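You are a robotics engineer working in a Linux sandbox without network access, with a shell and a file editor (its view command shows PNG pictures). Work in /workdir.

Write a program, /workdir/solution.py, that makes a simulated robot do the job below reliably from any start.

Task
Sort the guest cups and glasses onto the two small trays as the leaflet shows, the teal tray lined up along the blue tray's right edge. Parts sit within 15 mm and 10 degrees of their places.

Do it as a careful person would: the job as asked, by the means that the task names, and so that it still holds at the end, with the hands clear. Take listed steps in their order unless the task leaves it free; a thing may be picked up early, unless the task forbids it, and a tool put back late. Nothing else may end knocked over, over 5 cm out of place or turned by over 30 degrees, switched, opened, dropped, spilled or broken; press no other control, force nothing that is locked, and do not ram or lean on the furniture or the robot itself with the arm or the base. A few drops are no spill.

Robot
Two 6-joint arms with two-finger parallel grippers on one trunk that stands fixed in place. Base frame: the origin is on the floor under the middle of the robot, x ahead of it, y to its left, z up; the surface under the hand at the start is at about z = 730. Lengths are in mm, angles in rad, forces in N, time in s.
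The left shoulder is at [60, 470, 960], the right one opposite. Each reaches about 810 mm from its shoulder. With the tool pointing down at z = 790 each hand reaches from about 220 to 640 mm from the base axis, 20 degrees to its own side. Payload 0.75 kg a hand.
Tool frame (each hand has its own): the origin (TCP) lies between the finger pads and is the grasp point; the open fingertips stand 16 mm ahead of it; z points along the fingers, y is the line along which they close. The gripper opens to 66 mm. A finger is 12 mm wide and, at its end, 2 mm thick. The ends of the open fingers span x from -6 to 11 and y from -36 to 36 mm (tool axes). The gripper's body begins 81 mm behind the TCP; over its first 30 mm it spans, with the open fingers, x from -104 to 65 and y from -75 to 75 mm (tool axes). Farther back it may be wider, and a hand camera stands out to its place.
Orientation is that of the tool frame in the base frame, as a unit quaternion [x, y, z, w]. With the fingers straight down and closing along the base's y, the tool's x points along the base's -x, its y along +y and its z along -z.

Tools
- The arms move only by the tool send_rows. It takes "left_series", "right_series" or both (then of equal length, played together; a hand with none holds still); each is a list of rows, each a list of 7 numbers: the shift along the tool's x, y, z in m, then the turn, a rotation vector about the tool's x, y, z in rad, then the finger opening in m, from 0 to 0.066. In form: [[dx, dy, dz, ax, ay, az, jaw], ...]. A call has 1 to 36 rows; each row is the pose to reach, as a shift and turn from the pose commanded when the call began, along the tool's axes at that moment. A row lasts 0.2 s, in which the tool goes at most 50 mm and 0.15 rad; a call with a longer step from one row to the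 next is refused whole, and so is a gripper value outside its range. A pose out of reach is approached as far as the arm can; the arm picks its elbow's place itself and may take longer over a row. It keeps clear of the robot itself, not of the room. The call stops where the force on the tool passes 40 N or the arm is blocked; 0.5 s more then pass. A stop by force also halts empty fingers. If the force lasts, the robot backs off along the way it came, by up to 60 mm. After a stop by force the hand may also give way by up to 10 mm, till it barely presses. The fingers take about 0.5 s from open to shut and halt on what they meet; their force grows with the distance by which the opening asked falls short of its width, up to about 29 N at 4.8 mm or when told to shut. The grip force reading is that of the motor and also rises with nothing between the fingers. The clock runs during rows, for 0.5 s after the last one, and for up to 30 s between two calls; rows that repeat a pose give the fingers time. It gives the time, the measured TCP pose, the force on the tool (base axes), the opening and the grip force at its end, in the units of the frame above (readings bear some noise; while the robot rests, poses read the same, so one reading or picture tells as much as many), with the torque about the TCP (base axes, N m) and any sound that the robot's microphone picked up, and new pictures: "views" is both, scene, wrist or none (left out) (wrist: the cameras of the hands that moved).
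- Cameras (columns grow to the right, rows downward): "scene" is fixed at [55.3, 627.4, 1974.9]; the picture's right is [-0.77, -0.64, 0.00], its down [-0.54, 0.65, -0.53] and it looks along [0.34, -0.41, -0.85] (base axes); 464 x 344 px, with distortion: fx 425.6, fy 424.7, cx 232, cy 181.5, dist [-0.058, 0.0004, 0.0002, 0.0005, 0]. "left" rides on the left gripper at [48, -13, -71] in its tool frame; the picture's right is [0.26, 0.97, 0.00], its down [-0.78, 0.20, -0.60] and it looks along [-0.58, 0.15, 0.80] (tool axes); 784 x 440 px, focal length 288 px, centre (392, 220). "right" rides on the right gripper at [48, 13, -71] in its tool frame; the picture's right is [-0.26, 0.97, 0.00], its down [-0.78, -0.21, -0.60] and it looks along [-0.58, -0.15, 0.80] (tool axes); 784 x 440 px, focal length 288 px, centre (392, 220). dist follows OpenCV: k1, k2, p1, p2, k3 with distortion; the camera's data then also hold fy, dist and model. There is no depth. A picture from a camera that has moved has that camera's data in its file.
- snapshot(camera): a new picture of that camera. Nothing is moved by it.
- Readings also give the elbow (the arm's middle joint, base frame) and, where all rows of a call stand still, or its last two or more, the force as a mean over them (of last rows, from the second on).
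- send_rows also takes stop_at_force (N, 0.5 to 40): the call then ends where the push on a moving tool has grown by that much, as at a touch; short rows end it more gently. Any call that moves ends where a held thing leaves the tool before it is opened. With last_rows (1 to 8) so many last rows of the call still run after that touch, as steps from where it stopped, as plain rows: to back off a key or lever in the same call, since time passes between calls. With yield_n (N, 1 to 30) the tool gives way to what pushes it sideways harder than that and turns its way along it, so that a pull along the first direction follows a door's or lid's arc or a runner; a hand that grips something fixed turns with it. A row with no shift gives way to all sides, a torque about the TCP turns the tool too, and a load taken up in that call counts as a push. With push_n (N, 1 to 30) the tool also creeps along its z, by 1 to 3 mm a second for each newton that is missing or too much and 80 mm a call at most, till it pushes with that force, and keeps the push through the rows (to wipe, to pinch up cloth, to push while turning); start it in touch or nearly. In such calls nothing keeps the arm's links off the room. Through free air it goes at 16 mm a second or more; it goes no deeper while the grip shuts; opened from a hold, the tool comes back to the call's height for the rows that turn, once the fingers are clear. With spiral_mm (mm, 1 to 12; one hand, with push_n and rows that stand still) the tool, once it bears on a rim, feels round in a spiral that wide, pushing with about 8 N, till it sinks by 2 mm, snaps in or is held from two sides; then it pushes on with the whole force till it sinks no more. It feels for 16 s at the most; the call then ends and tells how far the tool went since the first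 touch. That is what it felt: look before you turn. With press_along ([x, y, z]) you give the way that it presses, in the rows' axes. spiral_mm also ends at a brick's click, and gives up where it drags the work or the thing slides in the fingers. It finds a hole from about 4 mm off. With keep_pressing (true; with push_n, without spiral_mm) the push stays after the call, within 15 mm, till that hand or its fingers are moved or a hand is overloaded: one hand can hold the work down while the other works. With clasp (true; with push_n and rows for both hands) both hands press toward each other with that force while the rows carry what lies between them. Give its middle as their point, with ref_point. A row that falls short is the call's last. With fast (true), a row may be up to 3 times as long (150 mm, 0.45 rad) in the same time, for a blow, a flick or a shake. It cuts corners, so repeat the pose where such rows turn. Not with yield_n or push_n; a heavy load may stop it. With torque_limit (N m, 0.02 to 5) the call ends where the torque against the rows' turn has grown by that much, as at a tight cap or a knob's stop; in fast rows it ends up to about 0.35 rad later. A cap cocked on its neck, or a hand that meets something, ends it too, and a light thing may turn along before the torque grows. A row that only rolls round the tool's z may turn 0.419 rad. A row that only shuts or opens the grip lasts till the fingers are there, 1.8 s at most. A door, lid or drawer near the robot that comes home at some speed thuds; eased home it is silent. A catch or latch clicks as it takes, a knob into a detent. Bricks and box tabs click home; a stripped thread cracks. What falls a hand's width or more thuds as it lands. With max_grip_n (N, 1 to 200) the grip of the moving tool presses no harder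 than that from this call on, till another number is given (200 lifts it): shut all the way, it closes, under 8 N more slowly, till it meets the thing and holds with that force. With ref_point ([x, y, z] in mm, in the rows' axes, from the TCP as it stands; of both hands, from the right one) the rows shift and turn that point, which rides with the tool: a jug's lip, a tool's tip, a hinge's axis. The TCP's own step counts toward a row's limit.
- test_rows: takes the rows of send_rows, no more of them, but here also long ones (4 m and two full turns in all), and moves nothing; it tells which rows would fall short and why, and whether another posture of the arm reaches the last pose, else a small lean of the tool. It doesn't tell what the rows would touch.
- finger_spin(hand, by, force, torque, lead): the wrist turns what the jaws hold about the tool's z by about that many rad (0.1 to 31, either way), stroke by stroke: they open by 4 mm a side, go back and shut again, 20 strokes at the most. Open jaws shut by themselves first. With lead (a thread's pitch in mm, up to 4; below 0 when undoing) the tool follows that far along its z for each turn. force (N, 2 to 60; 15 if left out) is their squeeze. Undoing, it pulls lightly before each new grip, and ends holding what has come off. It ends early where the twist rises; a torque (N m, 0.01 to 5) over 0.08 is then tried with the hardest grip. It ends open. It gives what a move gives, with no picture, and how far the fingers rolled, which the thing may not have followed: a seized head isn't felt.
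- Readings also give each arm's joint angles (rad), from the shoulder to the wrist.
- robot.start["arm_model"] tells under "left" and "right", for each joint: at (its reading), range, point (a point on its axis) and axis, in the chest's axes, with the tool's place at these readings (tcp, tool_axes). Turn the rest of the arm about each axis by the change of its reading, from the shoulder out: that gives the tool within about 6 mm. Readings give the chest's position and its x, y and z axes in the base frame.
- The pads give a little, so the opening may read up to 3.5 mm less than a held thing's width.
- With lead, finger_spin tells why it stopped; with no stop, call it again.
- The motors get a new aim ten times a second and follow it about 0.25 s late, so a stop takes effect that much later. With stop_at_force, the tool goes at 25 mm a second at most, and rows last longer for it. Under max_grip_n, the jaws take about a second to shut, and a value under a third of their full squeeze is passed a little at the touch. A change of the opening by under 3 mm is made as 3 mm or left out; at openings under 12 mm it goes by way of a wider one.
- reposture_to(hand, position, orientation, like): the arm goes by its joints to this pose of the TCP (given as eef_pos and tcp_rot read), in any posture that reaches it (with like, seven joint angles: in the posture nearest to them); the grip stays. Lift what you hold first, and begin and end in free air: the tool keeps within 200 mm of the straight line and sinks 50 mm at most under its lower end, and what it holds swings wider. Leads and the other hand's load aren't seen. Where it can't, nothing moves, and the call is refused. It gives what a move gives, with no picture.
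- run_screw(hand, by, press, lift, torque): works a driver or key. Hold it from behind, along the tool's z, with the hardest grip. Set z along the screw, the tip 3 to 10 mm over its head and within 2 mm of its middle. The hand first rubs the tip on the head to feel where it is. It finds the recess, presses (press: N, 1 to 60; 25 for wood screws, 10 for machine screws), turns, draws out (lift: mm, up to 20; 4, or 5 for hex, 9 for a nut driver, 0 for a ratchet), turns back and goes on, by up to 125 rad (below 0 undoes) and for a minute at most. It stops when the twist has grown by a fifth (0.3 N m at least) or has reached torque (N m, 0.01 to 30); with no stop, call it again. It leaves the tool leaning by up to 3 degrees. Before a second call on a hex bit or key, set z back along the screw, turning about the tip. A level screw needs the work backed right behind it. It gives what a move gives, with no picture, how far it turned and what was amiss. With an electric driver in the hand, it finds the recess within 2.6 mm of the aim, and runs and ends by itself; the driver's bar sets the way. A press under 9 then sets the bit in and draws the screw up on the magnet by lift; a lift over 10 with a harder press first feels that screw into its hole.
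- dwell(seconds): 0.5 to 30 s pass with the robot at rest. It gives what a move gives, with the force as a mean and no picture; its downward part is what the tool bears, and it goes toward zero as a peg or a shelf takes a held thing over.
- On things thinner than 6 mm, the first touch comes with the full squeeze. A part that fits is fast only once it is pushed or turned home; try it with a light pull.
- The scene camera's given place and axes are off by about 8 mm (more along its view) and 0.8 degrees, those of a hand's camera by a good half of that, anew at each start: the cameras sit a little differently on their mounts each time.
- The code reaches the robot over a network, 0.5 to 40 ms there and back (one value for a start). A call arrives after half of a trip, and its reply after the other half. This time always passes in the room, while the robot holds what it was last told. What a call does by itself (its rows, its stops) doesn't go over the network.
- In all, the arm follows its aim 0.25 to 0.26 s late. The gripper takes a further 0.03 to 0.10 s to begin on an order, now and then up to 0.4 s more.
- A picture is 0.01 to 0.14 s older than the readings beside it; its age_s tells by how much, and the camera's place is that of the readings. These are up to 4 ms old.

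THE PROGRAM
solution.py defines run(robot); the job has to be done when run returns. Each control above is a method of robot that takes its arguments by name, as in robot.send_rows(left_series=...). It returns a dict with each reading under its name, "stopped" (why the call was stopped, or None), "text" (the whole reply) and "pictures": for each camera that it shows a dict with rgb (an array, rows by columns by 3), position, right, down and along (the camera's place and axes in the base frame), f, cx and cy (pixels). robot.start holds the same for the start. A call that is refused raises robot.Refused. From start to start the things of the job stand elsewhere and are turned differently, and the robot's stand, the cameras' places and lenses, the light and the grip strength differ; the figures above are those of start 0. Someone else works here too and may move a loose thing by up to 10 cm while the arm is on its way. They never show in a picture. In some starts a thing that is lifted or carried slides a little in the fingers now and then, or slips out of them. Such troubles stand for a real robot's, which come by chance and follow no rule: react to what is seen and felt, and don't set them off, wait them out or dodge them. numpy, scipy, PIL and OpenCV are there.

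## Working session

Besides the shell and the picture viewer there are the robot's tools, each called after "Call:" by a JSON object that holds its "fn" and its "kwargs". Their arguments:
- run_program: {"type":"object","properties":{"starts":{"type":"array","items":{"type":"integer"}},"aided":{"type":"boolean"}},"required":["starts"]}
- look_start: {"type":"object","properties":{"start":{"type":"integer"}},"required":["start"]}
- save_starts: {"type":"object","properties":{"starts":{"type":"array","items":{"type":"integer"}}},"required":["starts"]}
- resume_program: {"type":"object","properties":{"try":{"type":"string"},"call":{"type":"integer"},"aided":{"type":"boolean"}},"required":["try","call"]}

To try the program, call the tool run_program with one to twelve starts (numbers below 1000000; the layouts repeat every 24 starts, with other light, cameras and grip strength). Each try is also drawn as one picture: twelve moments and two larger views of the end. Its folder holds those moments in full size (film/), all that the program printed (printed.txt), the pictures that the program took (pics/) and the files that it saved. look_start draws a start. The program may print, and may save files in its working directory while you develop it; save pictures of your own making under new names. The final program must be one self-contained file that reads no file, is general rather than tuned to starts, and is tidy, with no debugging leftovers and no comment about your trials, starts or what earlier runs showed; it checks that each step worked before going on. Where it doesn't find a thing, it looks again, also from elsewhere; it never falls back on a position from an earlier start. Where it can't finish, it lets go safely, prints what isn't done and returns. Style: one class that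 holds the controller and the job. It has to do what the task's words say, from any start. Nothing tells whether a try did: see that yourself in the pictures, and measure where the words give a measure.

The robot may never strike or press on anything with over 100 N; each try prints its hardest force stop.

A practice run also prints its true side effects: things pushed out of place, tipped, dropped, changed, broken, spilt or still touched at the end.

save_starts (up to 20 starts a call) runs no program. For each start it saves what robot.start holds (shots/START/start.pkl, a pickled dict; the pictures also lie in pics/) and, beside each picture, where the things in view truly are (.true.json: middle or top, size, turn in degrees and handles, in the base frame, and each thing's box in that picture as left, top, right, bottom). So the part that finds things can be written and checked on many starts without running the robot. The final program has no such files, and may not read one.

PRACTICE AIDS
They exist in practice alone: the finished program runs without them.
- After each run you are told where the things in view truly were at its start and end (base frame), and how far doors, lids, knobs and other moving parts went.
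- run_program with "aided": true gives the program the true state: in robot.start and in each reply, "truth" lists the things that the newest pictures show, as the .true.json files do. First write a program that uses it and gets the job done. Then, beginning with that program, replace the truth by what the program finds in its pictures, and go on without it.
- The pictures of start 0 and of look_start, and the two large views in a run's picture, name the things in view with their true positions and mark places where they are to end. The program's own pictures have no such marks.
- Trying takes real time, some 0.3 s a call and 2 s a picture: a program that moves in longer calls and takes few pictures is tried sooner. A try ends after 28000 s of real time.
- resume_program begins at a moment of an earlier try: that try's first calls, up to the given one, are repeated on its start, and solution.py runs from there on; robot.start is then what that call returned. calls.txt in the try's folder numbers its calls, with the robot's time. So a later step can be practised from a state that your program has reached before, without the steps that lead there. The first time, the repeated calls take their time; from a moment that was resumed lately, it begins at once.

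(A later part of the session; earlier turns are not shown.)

```bash
cd /workdir; cat src/e_job.py src/z_run.py
```

```text
    # ---------------------------------------------------------------- keeping track

    def _survey(self):
        """Look over the whole table, and again from elsewhere if a vessel is not accounted for."""
        known, old_trays, views = self.vessels, self.trays, []
        for arm in self.arms:
            arm.jaw, arm.offset = OPEN, np.zeros(3)
        for shift in ((0, 0, 0, 0, 0), (-35, 30, 15, 20, 6)):
            views += self._tour(np.add(SURVEY, shift))
            for arm in self.arms:
                if arm.white is None:
                    self._calibrate_camera(arm, [view for view in views if view.arm is arm])
            self.vessels = []
            self.trays = {name: self._find_tray(views, name) for name in TRAY_HUES}
            trays = list(self.trays.values())
            self._adjust(views, trays, (45, 30, 16, 8, 4, 3), views + self.arms)
            expected = [self._expect(vessel, old_trays) for vessel in known]
            self._find_vessels(views, expected)
            self._name_colours(views, expected)
            trays_found = min(self._support(views, tray)[0] for tray in trays) > LEAST_SUPPORT
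            if trays_found and len(self.vessels) == len(PLAN):
                break
        if not trays_found:
            self.vessels, self.trays = known, old_trays
            raise LookupError("the two trays were not found")
        if self.board is None:
            self.board = self._find_board(views)
            self._adjust(views, [self.board], (20, 10, 5, 3))
            self.left_limit = max(abs(thing.state[1]) for thing in trays + self.vessels) + 90
        for thing in trays + self.vessels:
            self._remember(thing, thing.state[:3], thing.state[5], 1.0)
        self._find_fallen(views)

    def _expect(self, vessel, old_trays):
        """A new record of a known vessel, moved along with any tray that it stood on."""
        spot = vessel.state[:3]
        for name, tray in old_trays.items():
            if self._outside(pose_of(tray), vessel.state[:3]) < 0:
                spot = apply(pose_of(self.trays[name]) @ np.linalg.inv(pose_of(tray)), vessel.state[:3])
        return self._new_vessel(vessel.kind, spot, vessel.colour)

    @staticmethod
    def _remember(thing, position, yaw, spread):
        """Take this as a thing's place from now on, known to within the spread."""
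        vars(thing).update(vars(standing(position, yaw, spread, spread / 200 if thing.kind == "tray" else 1e-5)))

    def _observe(self, views, needed, reaches=(10, 5, 3)):
        """Bring the known places in line with new pictures.

        Raises LookupError if a thing does not show where it was; for the needed ones a doubt is enough."""
        things = [thing for thing in [*self.trays.values(), *self.vessels]
                  if not any(thing is arm.held for arm in self.arms) and self._support(views, thing)[1] > 0.1]
        self._adjust(views, things, reaches, views)
        for thing in things:
            support, seen = self._support(views, thing)
            if (LEAST_SUPPORT - support) * min(seen, 1) > (0.03 if any(thing is other for other in needed) else 0.1):
                raise LookupError(f"the {thing.colour} {NAMES[thing.kind]} is not where it was")

    def _look(self, arm, goals, needed, step=FAST):
        """Move and look: at what the hand holds, at the things around, and so at where the hand is."""
        self._move(arm, *goals, step=step, views="wrist")
        view = self._new_view(arm)
        if arm.held:
            self._check_hold(view)
        self._observe([view], needed)
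        arm.offset = view.state[:3] + np.cross(view.state[3:], self._tool(arm)[:3, 3] - view.pose[:3, 3])

    def _check_hold(self, view):
        """Measure how far the held vessel has slid down in the fingers, and hide it in the view."""
        vessel, shape = view.arm.held, view.arm.held.shape
        pose = self._true_pose(view.arm, view.reading, view.arm.state) @ vessel.in_hand
        fits = []
        for slid in range(-3, 25, 3):
            spread = np.multiply((1, 1, 2, 0.015, 0.015, 1e-3), 1 + abs(slid) / 15)
            fit = unknowns((*apply(pose, (0, 0, -slid)), *np.cross((0, 0, 1), pose[:3, 2])), spread,
                           kind=vessel.kind, shape=shape)
            self._adjust([view], [fit], (6, 3))
            edges = self._edges(view, fit, 3)
            fits.append(((edges.hits / edges.count if edges else 0) - 0.1 * bool(slid) - abs(slid) / 150, fit))
        score, fit = max(fits, key=lambda pair: pair[0])
        if score > 0.38:
            vessel.in_hand = vessel.in_hand @ frame((0, 0, (np.linalg.inv(pose) @ pose_of(fit))[2, 3]))
        self._hide(view, [apply(vessel.in_hand, hull(shape))], view.arm.mount)

    # ---------------------------------------------------------------- the vessels

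    def _take_turn(self, arm):
        for other in self.arms:
            if other is not arm:
                self._rest(other)

    def _close_on(self, arm, vessel, pose, least_width):
        """Shut the fingers on a vessel that has this pose, and note how it sits in them."""
        if not least_width < self._grip(arm, 0, max_grip_n=GRIP_FORCE) < 2 * vessel.shape.radius + 2:
            raise LookupError(f"the fingers did not close on the {vessel.colour} {NAMES[vessel.kind]}")
        vessel.taken_at = self._tool(arm)
        vessel.in_hand = np.linalg.inv(vessel.taken_at) @ pose
        vessel.in_hand[1, 3] = 0
        arm.held = vessel

    def _pick(self, arm, vessel, azimuth, tilt):
        """Take a vessel by its rim and lift it a little. Returns whether the hold is fit to carry it."""
        def above(height):
            return nudged(grip_pose(vessel, azimuth, tilt), (0, 0, height))

        arm.jaw = vessel.shape.opening
        self._look(arm, self._way_to(arm, approach(vessel, azimuth, tilt)[0]), [vessel])
        self._look(arm, [approach(vessel, azimuth, tilt)[1], above(HOVER)], [vessel], step=15)
        self._settle(arm, above(HOVER))
        self._move(arm, above(0), step=SLOW)
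        self._settle(arm, above(0), (3.5, 2.5, 3.5))
        self._close_on(arm, vessel, pose_of(vessel), 2 * vessel.shape.radius - 10)
        self._look(arm, [nudged(vessel.taken_at, (0, 0, 25))], [], step=SLOW)
        return vessel.state[2] - (vessel.taken_at @ vessel.in_hand)[2, 3] < LONGEST_SLIDE

    def _put(self, arm, site, azimuth, tilt):
        """Set the held vessel down on a site, and see that it stands there."""
        vessel = arm.held

        def above(height):
            """The tool's pose with the vessel upright, this high over the site."""
            pose = tool_pose((0, 0, 0), azimuth, tilt)
            pose = nudged(pose, 0, np.cross((pose @ vessel.in_hand)[:3, 2], (0, 0, 1)))
            spot = self._site(site.tray, site.spot, vessel.kind).state
            return nudged(pose, spot + (0, 0, height) - (pose @ vessel.in_hand)[:3, 3])

        needed = [site.tray] if site.tray else []
        self._look(arm, self._way_to(arm, above(10))[:-1], needed, step=20)
        self._look(arm, [above(10)], needed, step=12)
        self._settle(arm, above(10), (3.5, 3.0, 3.5))
        self._move(arm, above(-1), step=4, free=False)
        foot = (self._tool(arm) @ vessel.in_hand)[:3, 3]
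        arm.held = None
        self._grip(arm, vessel.shape.opening)
        self._remember(vessel, (*foot[:2], site.state[2]), 0, 2.0)
        self._move(arm, nudged(self._tool(arm), (0, 0, HOVER)), step=SLOW)
        self._look(arm, approach(vessel, azimuth, tilt)[::-1], [vessel])
        self._remember(vessel, vessel.state[:3], 0, 1.0)

    def _transfer(self, vessel, sites):
        """Take a vessel to the handiest of these sites, or set it back if it slides as it is lifted.

        Returns False if there is no room for that."""
        way = self._best_transfer(vessel, sites)
        if not way:
            return False
        self._take_turn(way.arm)
        try:
            if self._pick(way.arm, vessel, way.take, way.tilt):
                self._put(way.arm, way.site, way.put, way.tilt)
            else:
                self._put(way.arm, self._site(None, vessel.state[:3], vessel.kind), way.take, way.tilt)
        except RuntimeError:
            self.mishaps.append((vessel.state[:2], way.tilt))
            raise
        return True

    def _table_sites(self, vessel, keep_clear=()):
        return [self._site(None, spot, vessel.kind) for spot in self._free_spots(keep_clear)[:60:6]]

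    def _make_room(self, vessel, place):
        """Set aside a neighbour that keeps the hand from a vessel or from its place."""
        sites = self._table_sites(vessel)
        end, sites = (place, [place]) if self._best_transfer(vessel, sites) else (vessel, sites)
        for other in sorted(self.vessels, key=lambda other: math.dist(other.state[:2], end.state[:2]))[:7]:
            if (other is not vessel and self._best_transfer(vessel, sites, without=other)
                    and self._transfer(other, self._table_sites(other))):
                return True
        return False

    def _turn_over(self, vessel):
        """Stand a fallen vessel up, or lay it where that can be done. Returns False if there is no room for that."""
        way = self._best_turn(vessel)
        if not way:
            return False
        arm, back = way.arm, frame((0, 0, -HOVER))
        self._take_turn(arm)
        self._move(arm, *self._way_to(arm, nudged(way.take @ back, (0, 0, 70))), views="wrist")
        view = self._new_view(arm)
        self._add_grain(view)
        if self._match([view], vessel.shape, way.held, 4, 1)[0] < 0.3 * LEAST_MATCH:
            raise LookupError(f"the fallen {NAMES[vessel.kind]} is not where it was")
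        self._move(arm, way.take @ back, step=15)
        self._move(arm, way.take, step=SLOW)
        self._settle(arm, way.take, (2.5, 2.5, 2.5))
        self._close_on(arm, vessel, way.held, 2 * vessel.shape.foot - 3)
        goal = way.rest @ np.linalg.inv(vessel.in_hand)
        self._move(arm, *self._way_to(arm, nudged(goal, (0, 0, 10))), step=15)
        self._settle(arm, nudged(goal, (0, 0, 10)), (3.0, 3.0, 3.0))
        self._move(arm, nudged(goal, (0, 0, -1)), step=4, free=False)
        arm.held = None
        self._grip(arm, OPEN)
        self._move(arm, self._tool(arm) @ back, step=SLOW)
        return True

    # ---------------------------------------------------------------- the trays

    def _tray_goal(self):
        return pose_of(self.trays["blue"]) @ frame((0, -TRAY_PITCH, 0))

    def _tray_misfit(self):
        """How far the teal tray's worst corner is from its place."""
        corners = rounded_box(TRAY_SIZE, TRAY_CORNER, 0)
        misses = apply(pose_of(self.trays["teal"]), corners) - apply(self._tray_goal(), corners)
        return np.linalg.norm(misses, axis=1).max()

    def _tray_path(self):
        """Poses that take the teal tray to its place without brushing the blue one."""
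        start, goal = pose_of(self.trays["teal"]), self._tray_goal()
        outline = rounded_box(TRAY_SIZE, TRAY_CORNER, 0)
        for aside in (0, 10, 20, 35, 50, 70):
            via = goal @ frame((0, -aside, 0))
            path = [start, *self._between(start, via, 5, 0.02), *self._between(via, goal, 5, 0.02)]
            gaps = [self._outside(pose_of(self.trays["blue"]), apply(pose, outline)).min() for pose in path]
            if min(gaps) > min(gaps[0], gaps[-1]) - 1.5:
                break
        return path

    @staticmethod
    def _pinches():
        """The tool's poses, in a tray's frame, with the fingers round one of its walls; the handiest first."""
        ahead, aside = np.divide(TRAY_SIZE, 2) - 5.5
        steps = (0, -30, 30, -60, 60, -80, 80)
        walls = [[(-ahead, along, math.pi / 2) for along in steps], [(ahead, along, math.pi / 2) for along in steps],
                 [(along, -aside, 0) for along in steps], [(along, aside, 0) for along in steps]]
        return [tool_pose((x, y, TRAY_FLOOR + 19), azimuth, 0) for wall in walls for x, y, azimuth in wall]

    def _best_slide(self, arm, aboard):
        """The pinch with most room that takes the teal tray farthest, and the vessel that it passes closest."""
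        hand, path, slides = self._hand_points(PINCH_OPENING), np.array(self._tray_path()), []
        for pinch in self._pinches():
            poses = path @ pinch
            points = np.array([apply(pose, hand) for pose in poses])
            tips = points[:, points[0, :, 2] < TABLE_Z + TRAY_LIP + 5]
            free = (self._in_reach(arm, poses) & self._in_reach(arm, frame((0, 0, 130)) @ poses)
                    & (self._outside(pose_of(self.trays["blue"]), tips).min(1) > 2)
                    & (self._room_to_fixtures(points) > 5))
            length = np.argmin([*free, False])
            if length >= min(len(path), 10):
                gaps = [self._room_to(vessel, points[0]) if any(vessel is other for other in aboard) else
                        min(self._room_to(vessel, points[:length]).min(),
                            *(self._outside(pose, vessel.state[:3]) - vessel.shape.radius for pose in path[:length]))
                        for vessel in self.vessels]
                nearest = self.vessels[np.argmin(gaps)]
                slides.append(Record(pinch=pinch, path=path[:length], gap=min(gaps), nearest=nearest))
        if not slides:
            raise RuntimeError("the teal tray is out of reach")
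        return max(slides, key=lambda slide: (min(slide.gap, 7), len(slide.path)))

    def _line_up(self):
        """Pinch a wall of the teal tray and slide it toward its place, or first clear its way."""
        arm, teal = self.arms[1], self.trays["teal"]
        aboard = [vessel for vessel in self.vessels if self._outside(pose_of(teal), vessel.state[:3]) < 0]
        slide = self._best_slide(arm, aboard)
        if slide.gap < 5:
            path = self._tray_path()
            sites = self._table_sites(slide.nearest, path + [pose @ frame((-50, 0, 0)) for pose in path])
            if not self._transfer(slide.nearest, sites):
                raise RuntimeError(f"the {slide.nearest.colour} {NAMES[slide.nearest.kind]} is in the teal tray's way")
            return
        self._take_turn(arm)
        arm.jaw, pinch = PINCH_OPENING, slide.pinch
        self._look(arm, self._way_to(arm, nudged(pose_of(teal) @ pinch, (0, 0, 130))), [teal])
        self._look(arm, [nudged(pose_of(teal) @ pinch, (0, 0, 35))], [teal], step=15)
        self._move(arm, pose_of(teal) @ pinch, step=SLOW)
        self._settle(arm, pose_of(teal) @ pinch, (4.0, 3.0, 1.5))
        if not 5 < self._grip(arm, 0, max_grip_n=200) < 18:
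            raise LookupError("the fingers did not close on the teal tray's wall")
        pinch = pinch @ frame((np.linalg.inv(pose_of(teal) @ pinch) @ self._tool(arm))[:3, 3] * (1, 0, 1))
        self._move(arm, *slide.path[1:] @ pinch, step=SLOW, free=False)
        self._settle(arm, slide.path[-1] @ pinch, (1.5, 1.5, 3.0))
        self._grip(arm, PINCH_OPENING)
        self._move(arm, nudged(self._tool(arm), (0, 0, 130)), step=12)
        moved = slide.path[-1] @ np.linalg.inv(pose_of(teal))
        for thing in [teal, *aboard]:
            self._remember(thing, apply(moved, thing.state[:3]), thing.state[5] + rotation_vector(moved)[2], 8.0)
        arm.jaw = OPEN
        self._observe(self._tour(TRAY_STATIONS), self.trays.values(), (20, 10, 5, 3))
        for thing in [teal, *aboard]:
            self._remember(thing, thing.state[:3], thing.state[5], 1.0)

    # ---------------------------------------------------------------- the job

    def _let_go(self, arm):
        """Put back what the fingers still hold, and take the hand clear.

        The fingers part only a little until they are up, since their tips may be inside a rim."""
        vessel = arm.held
        with contextlib.suppress(RuntimeError):
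            if vessel and self._grip(arm, 0) > vessel.shape.foot:
                home = nudged(vessel.taken_at, vessel.state[:3] - (vessel.taken_at @ vessel.in_hand)[:3, 3])
                self._move(arm, *self._way_to(arm, nudged(home, (0, 0, 10))), step=15)
                self._move(arm, home, step=4, free=False)
        arm.held = None
        with contextlib.suppress(RuntimeError):
            if arm.jaw == 0:
                self._grip(arm, np.clip(self._reading(arm).width + 15, 15, OPEN))
            if self._tool(arm)[2, 3] < TABLE_Z + 140:
                self._move(arm, nudged(self._tool(arm), (0, 0, TABLE_Z + 150 - self._tool(arm)[2, 3])), step=12)
                self._anchor(arm)
            self._rest(arm)

    def _next_step(self):
        """Do the next thing that the job needs. Returns False when there is none."""
        loaded = any(place.vessel and place.tray.colour == "teal" for place in self._places())
        if self._tray_misfit() > (12 if loaded or self.slides > 3 else 8):
            self.slides += 1
            self._line_up()
            return True
        steps = self._order()
        for vessel, place, stopover in steps:
            if self._transfer(vessel, [self._site(None, stopover.spot, vessel.kind) if stopover else place]):
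                return True
        return any(self._make_room(vessel, place) for vessel, place, _ in steps)

    def _report(self):
        """Print what, by the last look, is not done."""
        if not self.trays:
            print("Not done: the trays were not found, and nothing was sorted.")
            return
        undone = [f"no {place.colour} {NAMES[place.kind]} stands at ({place.spot[0]}, {place.spot[1]}) "
                  f"on the {place.tray.colour} tray" for place in self._places(JOB_TOLERANCE) if not place.vessel]
        if self._tray_misfit() > JOB_TOLERANCE:
            undone.append("the teal tray is not lined up with the blue one")
        print("Not done: " + "; ".join(undone) + "." if undone else "Done: all stands as the leaflet shows.")

    def sort(self):
        """Survey and work in turns, until a survey leaves nothing to do."""
        for arm in self.arms:
            self._anchor(arm)
        for _ in range(ROUNDS):
            try:
                self._survey()
                if any(self._turn_over(vessel) for vessel in self.fallen):
                    continue
                steps = 0
                while steps < 2 * len(PLAN) and self._next_step():
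                    steps += 1
                if not steps:
                    break
            except (LookupError, RuntimeError) as trouble:
                print(f"Looking again: {trouble}")
            finally:
                for arm in self.arms:
                    self._let_go(arm)
        self._report()


def run(robot):
    GuestSetSorter(robot).sort()
```

```bash
cd /workdir; cat src/c_plan.py src/d_move.py
```

```text
    # ---------------------------------------------------------------- planning

    def _hand_points(self, opening):
        """Points all over the hand, in tool axes."""
        points = []
        for sections in self._finger_sections(opening):
            for lower, upper in zip(sections, sections[1:]):
                corners = np.linspace(lower, upper, 4)
                points += [corners.reshape(-1, 3), (corners[:, 1] + corners[:, 3]) / 2]
        for low, high in HAND_BOXES:
            axes = [np.linspace(a, b, math.ceil((b - a) / 18) + 1) for a, b in zip(low, high)]
            box = np.stack(np.meshgrid(*axes), axis=-1).reshape(-1, 3)
            points.append(box[((box == low) | (box == high)).any(1)])
        return np.vstack(points)

    def _in_reach(self, arm, poses):
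        """Whether the arm can hold its tool in these poses, off the base and with elbow and wrist still bent."""
        rear = poses[..., 0, 3] - 100 * poses[..., 0, 2] - 45 * np.abs(poses[..., 0, 1])
        ahead = rear + 0.8 * (poses[..., 2, 3] - TABLE_Z) > NEAREST_X
        poses = np.linalg.inv(self._stand(arm, arm.state)) @ poses
        pointing = poses[..., :3, 2]
        wrist = poses[..., :3, 3] - HAND_LENGTH * pointing - arm.shoulder
        span, out = np.linalg.norm(wrist, axis=-1), np.linalg.norm(wrist[..., :2], axis=-1)
        slope, bend = np.arcsin(wrist[..., 2] / span), np.arccos(np.minimum(span / ARM_LENGTH, 1))
        pitch = np.arctan2(pointing[..., 2], (pointing[..., :2] * wrist[..., :2]).sum(-1) / out)
        return (ahead & (bend > 0.2) & (out > 180) & (slope + bend + arm.state[1] > LOWEST_UPPER_ARM)
                & (np.abs(slope - bend - pitch - 1.15) < 0.9))

    def _obstacles(self, *but):
        """Upright cylinders that cover the vessels, but for these: each standing one, and posts along a fallen one."""
        return [post for vessel in self.vessels + self.fallen if not any(vessel is other for other in but)
                for post in getattr(vessel, "posts", [vessel])]

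    @staticmethod
    def _room_to(vessel, points):
        """The gap that each set of points leaves to a vessel, on their way straight down."""
        aside = np.linalg.norm(points[..., :2] - vessel.state[:2], axis=-1) - vessel.shape.radius
        return np.maximum(aside, points[..., 2] - vessel.state[2] - vessel.shape.height).min(-1)

    def _room_to_fixtures(self, points):
        """The gap that each set of points leaves to the leaflet's board and to the workplace's sides."""
        gaps = np.minimum(self.left_limit - points[..., 1], points[..., 1] - RIGHT_LIMIT)
        if self.board:
            local = apply(np.linalg.inv(pose_of(self.board) @ frame(turn=(0, BOARD_LEAN, 0))), points)
            outside = [-local[..., 0], np.abs(local[..., 1]) - BOARD_SIZE[1] / 2, local[..., 2] - BOARD_SIZE[0]]
            gaps = np.minimum(gaps, np.max(outside, axis=0) - 6)
        return gaps.min(-1)

    @staticmethod
    def _outside(tray_pose, points):
        """How far points lie outside a tray's outline, seen from above."""
        beyond = np.abs(apply(np.linalg.inv(tray_pose), points)[..., :2]) - np.divide(TRAY_SIZE, 2) + TRAY_CORNER
        return np.linalg.norm(np.maximum(beyond, 0), axis=-1) + np.minimum(beyond.max(-1), 0) - TRAY_CORNER

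    def _off_trays(self, points):
        return np.min([self._outside(pose_of(tray), points) for tray in self.trays.values()], axis=0)

    def _places(self, tolerance=PLACE_TOLERANCE):
        """The leaflet's places, each with the vessel that already stands there, if any."""
        places = []
        for tray, kind, colour, ahead, left in PLAN:
            place = self._site(self.trays[tray], (ahead, left, TRAY_FLOOR), kind)
            place.colour = colour
            place.vessel = next((vessel for vessel in self.vessels if self._suits(vessel, place)
                                 and math.dist(vessel.state[:2], place.state[:2]) < tolerance), None)
            places.append(place)
        return places

    @staticmethod
    def _site(tray, spot, kind):
        """A spot for a vessel, given in a tray's frame or, with no tray, on the table."""
        return Record(tray=tray, spot=spot, kind=kind, shape=SHAPES[kind],
                      state=apply(pose_of(tray), spot) if tray else np.array(spot))

    @staticmethod
    def _suits(vessel, place):
        return (vessel.kind, vessel.colour) == (place.kind, place.colour)

    def _free_spots(self, keep_clear=()):
        """Roomy spots on the table before the trays, the most central first."""
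        x, y = np.meshgrid(np.arange(295.0, 420, 20), np.arange(-440.0, 441, 20))
        spots = np.column_stack([x.ravel(), y.ravel(), np.full(x.size, TABLE_Z)])
        for pose in [pose_of(tray) for tray in self.trays.values()] + list(keep_clear):
            spots = spots[self._outside(pose, spots) > 45]
        for vessel in self._obstacles():
            spots = spots[np.linalg.norm(spots[:, :2] - vessel.state[:2], axis=1) > 100]
        return spots[np.argsort(np.abs(spots[:, 1]) + spots[:, 0])]

    def _grips_at(self, site, others):
        """For every tilt and azimuth of the hand at a site: its cost by arm, and its gap to nearby others."""
        poses = np.array([[grip_pose(site, azimuth, tilt) for azimuth in AZIMUTHS] for tilt in TILTS])
        points = self._hand_points(site.shape.opening) @ np.swapaxes(poses[..., :3, :3], -1, -2)
        points += poses[..., None, :3, 3]
        raised = poses.copy()
        raised[..., 2, 3] += CARRY_HEIGHT
        cost = self._squeeze(self._room_to_fixtures(points)) + GRIPS[:, 3:]
        for spot, tilt in self.mishaps:
            if math.dist(spot, site.state[:2]) < 30:
                cost[TILTS == tilt] += MISHAP_COST
        costs = []
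        for arm in self.arms:
            bearing = math.atan2(*(site.state[:2] - arm.shoulder[:2])[::-1])
            reached = self._in_reach(arm, poses) & self._in_reach(arm, raised)
            costs.append(cost + 0.1 * (AZIMUTHS - bearing) ** 2 + BLOCKED * ~reached)
        points = points[..., points[..., 2].min((0, 1)) < TABLE_Z + SHAPES["tall"].height + 25, :]
        gaps, standing_there = {}, any(site is vessel for vessel in self.vessels)
        for key, other in others.items():
            distance = math.dist(site.state[:2], other.state[:2])
            if other is not site and distance < 200:
                apart = np.inf if standing_there else distance - site.shape.radius - other.shape.radius
                gaps[key] = np.minimum(self._room_to(other, points), apart)
        return np.array(costs), gaps

    @staticmethod
    def _squeeze(gap):
        """The cost of passing something this closely."""
        return (np.maximum(14 - gap, 0) / 5) ** 2 + BLOCKED * (gap < 2)

    def _grip_costs(self, grips, present):
        costs, gaps = grips
        unhindered = np.full(costs.shape[1:], np.inf)
        return costs + self._squeeze(np.min([unhindered, *(gaps[key] for key in present)], axis=0))

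    def _can_carry(self, arm, start, goal):
        """Whether the arm reaches all along the raised way between two poses, the hand never facing back."""
        poses = frame((0, 0, CARRY_HEIGHT)) @ self._between(start, goal, 20, 0.1)
        return (self._in_reach(arm, poses) & (poses[:, 1, 1] > -0.2)).all()

    def _best_transfer(self, vessel, sites, without=None):
        """The cheapest way to take a vessel to one of these sites right now, or None if all are blocked."""
        others = dict(enumerate(self._obstacles(vessel, without)))
        take, *puts = (self._grip_costs(grips, grips[1])
                       for grips in (self._grips_at(site, others) for site in (vessel, *sites)))
        totals = np.array([take[..., None] + put[..., None, :] for put in puts])
        for index in np.argsort(totals, axis=None)[:min((totals < BLOCKED).sum(), 200)]:
            site, arm, tilt, first, second = np.unravel_index(index, totals.shape)
            way = Record(site=sites[site], arm=self.arms[arm], tilt=TILTS[tilt],
                         take=AZIMUTHS[first], put=AZIMUTHS[second])
            if self._can_carry(way.arm, grip_pose(vessel, way.take, way.tilt), grip_pose(way.site, way.put, way.tilt)):
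                return way
        return None

    def _hold_costs(self, vessel, rests):
        """The cost, by arm, resting pose and slant, of having the hand round a vessel's waist."""
        poses = rests[:, None] @ waist_grips(vessel.shape)
        reached = np.array([self._in_reach(arm, poses) & self._in_reach(arm, frame((0, 0, CARRY_HEIGHT)) @ poses)
                            for arm in self.arms])
        usable = reached.any(0) & (poses[..., 1, 1] > -0.1) & (poses[..., 2, 2] < -0.55)
        hand, costs = self._hand_points(OPEN), np.full(usable.shape, BLOCKED)
        for index in zip(*np.nonzero(usable)):
            points = apply(poses[index], np.vstack([hand, hand - (0, 0, HOVER)]))
            floor = TABLE_Z + TRAY_LIP * (self._off_trays(points) < 3)
            gap = min(self._room_to_fixtures(points), *(self._room_to(post, points) for post in self._obstacles(vessel)))
            if (points[:, 2] - floor).min() > 4:
                costs[index] = self._squeeze(gap) + 2 * (1 + poses[index][2, 2]) + 10 * poses[index][2, 1] ** 2
        return costs + BLOCKED * ~reached

    def _best_turn(self, vessel):
        """The cheapest way to stand a fallen vessel on a free spot, or else to lay it where that can be done."""
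        shape, spots = vessel.shape, self._free_spots()
        spots = spots[self._off_trays(spots) > shape.height / 2 + 15]
        sites = list(itertools.product(spots[::len(spots) // 12 + 1], np.radians([-90, -60, -30, 0, 30, 60, 90])))
        if not sites:
            return None
        takes = np.array([pose_of(vessel) @ frame(turn=(0, 0, spin)) for spin in np.radians(np.arange(0, 360, 10))])
        rests = np.array([resting_pose(shape, *site, quarters) for quarters in (0, 1, -1) for site in sites])
        take, put = self._hold_costs(vessel, takes), self._hold_costs(vessel, rests)
        stand, lay = put[:, :len(sites)], put[:, len(sites):]
        lay += (lay + stand.min(1, keepdims=True)).min((0, 2))[:, None] + STOPOVER_COST
        totals, grips = take[:, :, None] + put[:, None], waist_grips(shape)
        for index in np.argsort(totals, axis=None)[:min((totals < BLOCKED).sum(), 200)]:
            arm, spin, rest, slant = np.unravel_index(index, totals.shape)
            way = Record(arm=self.arms[arm], held=takes[spin], take=takes[spin] @ grips[slant], rest=rests[rest])
            if self._can_carry(way.arm, way.take, way.rest @ grips[slant]):
                return way
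        return None

    def _order(self):
        """Vessels and their places in an order that leaves the hand room, each with the spot
        on the table where it changes hands or grips on the way, if it has to."""
        places = self._places()
        things = dict(enumerate(self.vessels + [place for place in places if not place.vessel]))
        waiting = frozenset(k for k, vessel in enumerate(self.vessels)
                            if not any(place.vessel is vessel for place in places))
        empty = frozenset(things) - frozenset(range(len(self.vessels)))
        stopovers = [self._site(None, spot, "cup") for spot in self._free_spots()[:1]]
        grips = {k: self._grips_at(things[k], things) for k in waiting | empty}
        grips.update({-1: self._grips_at(site, things) for site in stopovers})

        @functools.cache
        def handling(key, present):
            return self._grip_costs(grips[key], present).min(2)

        def transfer(vessel, place, present):
            take, put, *rest = (handling(key, (present - {vessel}).intersection(grips[key][1]))
                                for key in (vessel, place, -1) if key in grips)
            return min([((take + put).min(), False)]
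                       + [((take + stop).min() + (stop + put).min() + STOPOVER_COST, True) for stop in rest])

        def outlook(left, present):
            """The least that the remaining transfers can cost."""
            vessels, vacant = sorted(left), sorted(empty - present)
            costs = np.array([[transfer(v, p, present - left)[0] if self._suits(things[v], things[p]) else 9 * BLOCKED
                               for p in vacant] for v in vessels]).reshape(len(vessels), len(vacant))
            return costs[linear_sum_assignment(costs)].sum()

        beam = {frozenset(range(len(self.vessels))): (0.0, [])}
        for _ in waiting:
            grown = {}
            for present, (cost, steps) in beam.items():
                for vessel, place in itertools.product(present & waiting, empty - present):
                    if self._suits(things[vessel], things[place]):
                        extra, stops = transfer(vessel, place, present)
                        after = present - {vessel} | {place}
                        if after not in grown or cost + extra < grown[after][0]:
                            step = (things[vessel], things[place], stopovers[0] if stops else None)
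                            grown[after] = (cost + extra, steps + [step])
            ranked = sorted(grown, key=lambda after: grown[after][0] + outlook(after & waiting, after))
            beam = {after: grown[after] for after in ranked[:10]} or beam
        return next(iter(beam.values()))[1]

    # ---------------------------------------------------------------- moving

    @staticmethod
    def _between(start, goal, step, turn_step):
        """Evenly spaced poses from after the start up to the goal."""
        shift, turn = goal[:3, 3] - start[:3, 3], rotation_vector(goal @ np.linalg.inv(start))
        count = math.ceil(max(np.linalg.norm(shift) / step, np.linalg.norm(turn) / turn_step, 1))
        return [nudged(start, shift * k / count, turn * k / count) for k in range(1, count + 1)]

    def _anchor(self, arm):
        """Command the pose that the arm stands in, so that later rows start from a known pose."""
        arm.command = self._reading(arm).pose
        with contextlib.suppress(self.robot.Refused):
            self.reply = self.robot.reposture_to(hand=arm.name, position=self.reply[arm.name + "_eef_pos"],
                                                 orientation=self.reply[arm.name + "_tcp_rot"],
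                                                 like=self.reply[arm.name + "_joint angles"])

    def _route(self, arm, goals, step):
        """What to command so that the tool truly passes through the goals, despite the joints' friction."""
        joints, aims = self._reading(arm).joints, []
        for start, goal in zip([self._tool(arm), *goals], goals):
            for pose in self._between(start, goal, step, max(step, 15) / 300):
                before, joints = joints, self._joints_for(arm, pose, joints)
                load = math.dist(apply(pose, (0, 0, -HAND_LENGTH))[:2], arm.shoulder[:2]) / 500
                resting = joints - JOINT_SAG * load - arm.lag
                push = np.clip((joints - before) / 0.002, -1, 1)
                aims.append(resting + JOINT_FRICTION * (0.4 + 0.6 * load) * push)
        aims = np.clip([*aims, aims[-1], aims[-1], resting], arm.range[0] + 0.003, arm.range[1] - 0.003)
        return Record(arm=arm, commands=[self._chain(arm, aim)[0] for aim in aims], joints=joints, push=push)

    def _play(self, routes, free=True, **options):
        """Play the arms' routes together; in free air, learn from where they end.

        Raises RuntimeError if an arm stops short."""
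        rows = [[pose for start, goal in zip([route.arm.command, *route.commands], route.commands)
                 for pose in self._between(start, goal, 49, 0.147)] for route in routes]
        length = max(map(len, rows))
        for first in range(0, length, 36):
            last, series = min(first + 36, length), {}
            for route, poses in zip(routes, rows):
                poses = [poses[min(k, len(poses) - 1)] for k in range(first, last)]
                series[route.arm.name + "_series"] = [
                    np.r_[step[:3, 3] / 1000, rotation_vector(step), route.arm.jaw / 1000].tolist()
                    for step in np.linalg.inv(route.arm.command) @ np.array(poses)]
                route.arm.command = poses[-1]
            try:
                self.reply = self.robot.send_rows(**series, **(options if last == length else {}))
                reason = self.reply["stopped"] or ("out of reach" if "out of reach" in self.reply["text"] else None)
            except self.robot.Refused as refusal:
                reason = f"refused, {refusal}"
            if reason:
                for route in routes:
                    self._anchor(route.arm)
                raise RuntimeError(f"the arm stopped short: {reason}")
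        for route in routes if free else ():
            miss = self._reading(route.arm).joints - route.joints
            route.arm.lag = np.clip(route.arm.lag + 0.5 * miss, -0.025, 0.025)

    def _move(self, arm, *goals, step=FAST, **options):
        self._play([self._route(arm, goals, step)], **options)

    def _settle(self, arm, goal, tolerance=(3.0, 1.5, 3.0)):
        """Close in on a pose until the readings agree with it along each of the tool's axes."""
        for _ in range(3):
            if (np.abs((np.linalg.inv(goal) @ self._tool(arm))[:3, 3]) > tolerance).any():
                self._move(arm, goal, step=SLOW)

    def _grip(self, arm, opening, **options):
        """Open or shut the fingers in place, and return their opening."""
        arm.jaw = opening
        self._play([Record(arm=arm, commands=[arm.command] * 3)], free=False, **options)
        return self._reading(arm).width

    def _way_to(self, arm, goal):
        """Poses that take the hand, and what it holds, up over the vessels and clear of the board to a goal."""
        start = self._tool(arm)
        if math.dist(start[:2, 3], goal[:2, 3]) < 20 and np.abs(start - goal)[:3, :3].max() < 0.15:
            return [nudged(goal, (0, 0, max(start[2, 3] - goal[2, 3], 0))), goal]
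        hand = self._hand_points(OPEN)
        if arm.held:
            hand = np.vstack([hand, apply(arm.held.in_hand, hull(arm.held.shape))])
        obstacles = self._obstacles(arm.held)
        headroom = HEADROOM + (LONGEST_SLIDE if arm.held else 0)
        best = (-np.inf,)
        for back, height in itertools.product((0, 50, 100), np.arange(TABLE_Z + 45, TABLE_Z + 235, 10)):
            ends = [nudged(pose, (0, 0, max(height - pose[2, 3], 0))) for pose in (start, goal)]
            limit = max(start[0, 3], goal[0, 3]) - back
            inner = [nudged(pose, (min(limit - pose[0, 3], 0), 0, 0)) for pose in ends]
            corners = [ends[0], *inner, ends[1]] if back else ends
            poses = [pose for a, b in zip(corners, corners[1:]) for pose in self._between(a, b, 20, 0.2)]
            points = np.array([apply(pose, hand) for pose in [corners[0], *poses]])
            low = points[points[..., 2] < TABLE_Z + 140]
            fixtures = self._room_to_fixtures(points)
            room = min(points[..., 2].min() - TABLE_Z - TRAY_LIP,
                       fixtures.min() + max(headroom + 1 - min(fixtures[[0, -1]]), 0),
                       *(self._room_to(vessel, low) for vessel in obstacles if len(low)))
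            if not self._in_reach(arm, np.array(poses)).all():
                room = min(room, 5) - 1
            if room > best[0]:
                best = (room, corners)
            if room >= headroom:
                break
        return [*best[1], goal]

    def _rest(self, arm):
        """Take a hand back to its own side, well above the table."""
        goal = tool_pose((REST[0], arm.side * REST[1], REST[2]), 0, 0)
        if math.dist(self._tool(arm)[:3, 3], goal[:3, 3]) > 30:
            self._move(arm, *self._way_to(arm, goal))

    def _tour(self, stations):
        """Take both hands through mirrored stations, and return their pictures."""
        views = []
        for x, y, z, azimuth, tilt in stations:
            goals = [tool_pose((x, y * arm.side, z), math.radians(azimuth * arm.side), math.radians(tilt))
                     for arm in self.arms]
            self._play([self._route(arm, [goal], FAST) for arm, goal in zip(self.arms, goals)], views="wrist")
            views += [self._new_view(arm) for arm in self.arms]
        return views
```

```bash
cd /workdir; cat dev/hooks.py dev/y3.py; ls runs | grep 022; grep -n "SURVEY\|FALLEN\|TURN\|MATCH\|TROUBLE\|Looking" runs/022_start185/out.txt | head -60
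```

```text
import pickle, sys, time, traceback
np.set_printoptions(suppress=True, linewidth=200)
def log(*a):
    with open('out.txt', 'a') as f: print(*a, file=f)
def nm(t): return (t.colour or '?')[:4] + t.kind[0].upper() + ('y' if t.kind == 'tray' else '')
RESUME = None
class Recorder:
    def __init__(s, robot):
        s.r = robot; s.start = robot.start; s.Refused = robot.Refused; s.n = 0
        s.old = []
        if RESUME:
            with open('/workdir/runs/%s/log.pkl' % RESUME[0], 'rb') as f: s.old = [pickle.load(f) for _ in range(RESUME[1]+1)]
            s.start = s.old.pop(0)
        s.f = open('log.pkl', 'wb'); pickle.dump(dict(s.start), s.f)
    def __getattr__(s, name):
        def call(**kw):
            rep = s.old.pop(0) if s.old else getattr(s.r, name)(**kw); s.n += 1
            if name == 'send_rows': s.last = ' '.join(l for l in rep['text'].split('\n') if not l.startswith(('left_', 'right_', 't:', 'chest', 'left joints', 'right joints')))
            if 'sound' in rep['text'] or 'heard' in rep['text']: log('  #%d SOUND' % s.n, s.last[:300])
            pickle.dump(dict(rep, call=name, args=kw), s.f); s.f.flush()
            return rep
        return call
class Logged(GuestSetSorter):
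    def _play(self, routes, free=True, **kw):
        sag = [r.arm.lag.copy() for r in routes]; q0 = [self._reading(r.arm).joints for r in routes]
        try: super()._play(routes, free, **kw)
        except RuntimeError as e:
            log('  #%d STOP' % self.robot.n, e, '|', self.robot.last[:300]); raise
        with open('lag.txt', 'a') as f:
            for r, s, q in zip(routes, sag, q0):
                if free: print(self.robot.n, r.arm.side, int(bool(r.arm.held)), *np.r_[q, r.joints, self._reading(r.arm).joints, s, r.push].round(4), file=f)
    def _move(self, arm, *goals, **kw):
        super()._move(arm, *goals, **kw)
        T = self._tool(arm); g = goals[-1]
        log('  #%d t%.0f %s' % (self.robot.n, self.reply['t'], arm.name[0]), g[:3, 3].round().astype(int), 'err', (T[:3, 3]-g[:3, 3]).round(1), np.degrees(rotation_vector(T@np.linalg.inv(g))).round(1),
            'F', np.round(self.reply[arm.name+'_force']).astype(int), 'w', self._reading(arm).width)
    def _grip(self, arm, opening, **kw):
        self.before_grip = self._tool(arm); w = super()._grip(arm, opening, **kw)
        log('  #%d grip' % self.robot.n, opening, '->', w, self.reply[arm.name+'_grasp_force'], self._tool(arm)[:3, 3].round(1))
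        return w
    def _observe(self, views, needed, *a):
        things = [t for t in [*self.trays.values(), *self.vessels] if not any(t is arm.held for arm in self.arms)]; old = [t.state.copy() for t in things]
        try: super()._observe(views, needed, *a)
        finally:
            o = []
            for t, p in zip(things, old):
                su, se = self._support(views, t); d = np.linalg.norm(t.state[:2]-p[:2])
                if any(t is n for n in needed) or se > .25 and (su < .4 or d > 2.5): o.append('%s%s %.2f/%.2f d%.1f' % ('*'*any(t is n for n in needed), nm(t), su, se, d))
            log('     see', views[0].state[:3].round(1), np.degrees(views[0].state[3:]).round(1), ' '.join(o))
    def _check_hold(self, view):
        v = view.arm.held; old = v.in_hand.copy(); op = view.open.copy()
        super()._check_hold(view)
        P = self._true_pose(view.arm, view.reading, view.arm.state) @ v.in_hand
        f = unknowns((*P[:3, 3], *np.cross((0, 0, 1), P[:3, 2])), (1, 1, 1, .015, .015, 1e-3), kind=v.kind, shape=v.shape)
        op, view.open = view.open, op; self._adjust([view], [f], (6, 3)); e = self._edges(view, f, 3); su = (e.hits/e.count, e.share) if e else (0, 0); view.open = op
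        top = lambda P: apply(P, (0, 0, v.shape.height))
        log('     hold %.2f/%.2f' % su, 'rim', top(v.in_hand).round(1), 'd', (top(v.in_hand)-top(old)).round(1), 'dturn', np.degrees(np.cross(old[:3, 2], v.in_hand[:3, 2])).round(1))
    def _survey(self):
        t0 = time.process_time()
        try: super()._survey()
        finally:
            log('SURVEY #%d' % self.robot.n, len(self.vessels), '%.0fs' % (time.process_time()-t0), [(t.state[[0, 1, 5]]*[1, 1, 57.3]).round(1).tolist() for t in [*self.trays.values(), self.board] if t])
            log('   ', ' '.join('%s(%d,%d)%.2f' % (nm(v), *v.state[:2], getattr(v, 'rating', 0)) for v in self.vessels))
    def _pick(self, arm, v, az, tilt):
        log('PICK #%d' % self.robot.n, nm(v), v.state[:2].round(1), arm.name, 'az %.0f tilt %.0f' % (np.degrees(az), np.degrees(tilt))); ok = super()._pick(arm, v, az, tilt)
        if not ok: log('PRINT regrip')
        return ok
    def _put(self, arm, site, az, tilt):
        v = arm.held; log('PUT #%d' % self.robot.n, site.state[:2].round(1), 'az %.0f' % np.degrees(az)); super()._put(arm, site, az, tilt)
        log('PLACED', nm(v), (v.state[:2]-self._site(site.tray, site.spot, v.kind).state[:2]).round(1))
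    def _line_up(self):
        log('TRAY #%d misfit %.1f' % (self.robot.n, self._tray_misfit())); super()._line_up(); P = np.linalg.inv(pose_of(self.trays['teal'])); H = P@getattr(self, 'before_grip', P); G = P@self._tray_goal(); log('TRAYDONE misfit %.1f' % self._tray_misfit(), 'hold', H[:3, 3].round(1), 'goal', G[:2, 3].round(1), np.degrees(G[1, 0]).round(1))
    def _find_fallen(self, views):
        super()._find_fallen(views)
        if self.fallen: log('FALLEN', ' | '.join('%s %d,%d y%d z%d %.2f' % (v.kind, *v.posts[1].state[:2].round(), np.degrees(math.atan2(*pose_of(v)[1::-1, 2])) % 360, round(pose_of(v)[2, 2]), v.rating) for v in self.fallen))
    def _best_turn(self, v):
        w = super()._best_turn(v)
        desc = lambda P: 'p%s az%.0f tilt%.0f roll%.0f' % (P[:3, 3].round().astype(int).tolist(), np.degrees(math.atan2(-P[0, 1], P[1, 1])), np.degrees(math.atan2(P[0, 2]*P[1, 1]-P[1, 2]*P[0, 1], -P[2, 2])), np.degrees(np.arcsin(P[2, 1])))
        log('TURN #%d' % self.robot.n, v.kind, w and ' '.join((w.arm.name, desc(w.take), '->', desc(w.rest@np.linalg.inv(w.held)@w.take), 'up' if w.rest[2, 2] > .9 else 'lay', str(apply(w.rest, (0, 0, v.shape.height/2))[:2].round()))))
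        return w
    def _match(self, views, shape, pose, reach, step):
        r = super()._match(views, shape, pose, reach, step)
        if len(views) == 1: log('MATCH %.2f' % r[0], (r[1]-pose)[:2, 3].round())
        return r
    def _let_go(self, arm):
        if sys.exc_info()[1] is not None: log('TROUBLE', sys.exc_info()[1])
        super()._let_go(arm)
def run(robot):
    import builtins
    global print
    t0 = time.time()
    def print(*a, **k):
        if 'file' not in k: log('PRINT', *a)
        builtins.print(*a, **k)
    s = Logged(Recorder(robot))
    try: s.sort()
    except Exception: log(traceback.format_exc()); raise
    G = np.linalg.inv(s._tray_goal())@pose_of(s.trays['teal'])
    errs = [min([math.dist(v.state[:2], p.state[:2]) for v in s.vessels if s._suits(v, p)]+[999]) for p in s._places()]
    log('END real %.0f s, t %.0f, n %d' % (time.time()-t0, s.reply['t'], s.robot.n), 'tray', G[:2, 3].round(1), '%.1f' % np.degrees(G[1, 0]), 'errs', np.sort(errs)[::-1][:4].round(1))
def warm(robot, old):
    """dev: a sorter calibrated from an earlier log, going on live from robot.start"""
    global RESUME
    RESUME = (old, 11); r = Recorder(robot); s = Logged(r)
    for arm in s.arms: s._anchor(arm)
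    s._survey(); s.reply = robot.start
    for arm in s.arms: arm.lag[:] = 0; s._anchor(arm)
    return s
def topple(s, kinds, rng):
    for kind in kinds:
        vs = [v for v in s.vessels if v.kind == kind and v.state[0] < 690 and s._best_transfer(v, s._table_sites(v))]
        v = vs[rng.integers(len(vs))]
        way = s._best_transfer(v, s._table_sites(v)); A = way.arm
        s._take_turn(A); s._pick(A, v, way.take, way.tilt)
        up = nudged(s._tool(A), (0, 0, 55)); s._move(A, up, step=15)
        for _ in range(50):
            a = rng.uniform(0, 6.28); g = nudged(up, 0, rng.uniform(.55, .9)*np.array([math.cos(a), math.sin(a), 0]))
            if s._in_reach(A, g) and s._room_to_fixtures(apply(g, s._hand_points(OPEN))) > 10 and g[2, 2] < -.5: s._move(A, g, step=15); break
        log('DROP', nm(v), v.state[:2].round())
        A.held = None; s._grip(A, OPEN); s.vessels = [o for o in s.vessels if o is not v]
        s._move(A, nudged(s._tool(A), (0, 0, 60))); s._rest(A)
def run(robot):
    global print
    print = lambda *a, **k: __import__('builtins').print(*a, **k) if 'file' in k else (log('PRINT', *a), __import__('builtins').print(*a))
    s = Logged(Recorder(robot))
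    for arm in s.arms: s._anchor(arm)
    s._survey(); known = list(s.vessels)
    rng = np.random.default_rng(int(abs(robot.start['left_eef_pos'][0])*10))
    try: topple(s, ['tall', ['cup', 'dimpled'][rng.integers(2)]], rng)
    except (RuntimeError, LookupError) as e:
        for arm in s.arms: s._let_go(arm)
    s.vessels = known
    try: s.sort()
    except Exception: log(traceback.format_exc()); raise
022_start184
022_start185
022_start186
022_start187
022_start188
022_start189
1:SURVEY #11 16 12s [[523.7, 124.4, -0.5], [472.2, -162.6, -0.5], [825.6, 159.5, -14.7]]
37:FALLEN cup 350,-607 y288 z0 0.60 | tall 542,-467 y283 z0 0.52
38:SURVEY #53 14 70s [[523.8, 124.6, -0.6], [472.2, -162.4, -0.5], [825.6, 159.5, -14.7]]
40:TURN #53 cup right p[354, -615, 763] az-73 tilt36 roll-10 -> p[304, 60, 763] az0 tilt36 roll0 lay [295.  60.]
43:MATCH 0.29 [ 2. -1.]
54:FALLEN cup 296,63 y358 z0 0.59 | tall 542,-467 y282 z0 0.53
55:SURVEY #85 14 60s [[524.0, 124.6, -0.6], [472.4, -162.2, -0.5], [825.6, 159.5, -14.7]]
57:TURN #85 cup left p[316, 62, 763] az-2 tilt-39 roll-0 -> p[295, 194, 786] az90 tilt45 roll-0 up [295. 200.]
60:MATCH 0.68 [1. 0.]
70:SURVEY #107 16 7s [[524.0, 124.6, -0.6], [472.1, -162.5, -0.5], [825.6, 159.5, -14.7]]
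187:PRINT Looking again: the clear tall glass is not where it was
189:SURVEY #179 16 4s [[524.1, 125.1, -0.6], [520.9, -113.1, -0.4], [825.6, 159.5, -14.7]]
245:PRINT Looking again: the clear tall glass is not where it was
247:SURVEY #217 16 4s [[524.1, 125.4, -0.5], [521.2, -112.8, -0.5], [825.6, 159.5, -14.7]]
253:PRINT Looking again: the clear tall glass is not where it was
255:SURVEY #229 16 3s [[523.9, 125.5, -0.5], [521.1, -112.7, -0.5], [825.6, 159.5, -14.7]]
261:PRINT Looking again: the clear tall glass is not where it was
263:SURVEY #241 16 3s [[523.5, 125.4, -0.5], [520.6, -112.9, -0.5], [825.6, 159.5, -14.7]]
269:PRINT Looking again: the clear tall glass is not where it was
271:SURVEY #253 16 3s [[523.3, 125.7, -0.5], [520.4, -112.6, -0.5], [825.6, 159.5, -14.7]]
277:PRINT Looking again: the clear tall glass is not where it was
279:SURVEY #265 16 3s [[523.3, 125.5, -0.5], [520.4, -112.6, -0.5], [825.6, 159.5, -14.7]]
285:PRINT Looking again: the clear tall glass is not where it was
287:SURVEY #277 16 3s [[523.3, 125.5, -0.5], [520.5, -112.7, -0.4], [825.6, 159.5, -14.7]]
293:PRINT Looking again: the clear tall glass is not where it was
295:SURVEY #289 16 3s [[523.3, 125.5, -0.5], [520.7, -112.8, -0.4], [825.6, 159.5, -14.7]]
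301:PRINT Looking again: the clear tall glass is not where it was
303:SURVEY #301 16 3s [[523.4, 125.4, -0.4], [520.8, -112.8, -0.4], [825.6, 159.5, -14.7]]
309:PRINT Looking again: the clear tall glass is not where it was
311:SURVEY #313 16 3s [[523.2, 125.6, -0.5], [520.4, -112.6, -0.5], [825.6, 159.5, -14.7]]
317:PRINT Looking again: the clear tall glass is not where it was
319:SURVEY #325 16 3s [[523.3, 125.4, -0.5], [520.5, -112.8, -0.4], [825.6, 159.5, -14.7]]
325:PRINT Looking again: the clear tall glass is not where it was
```

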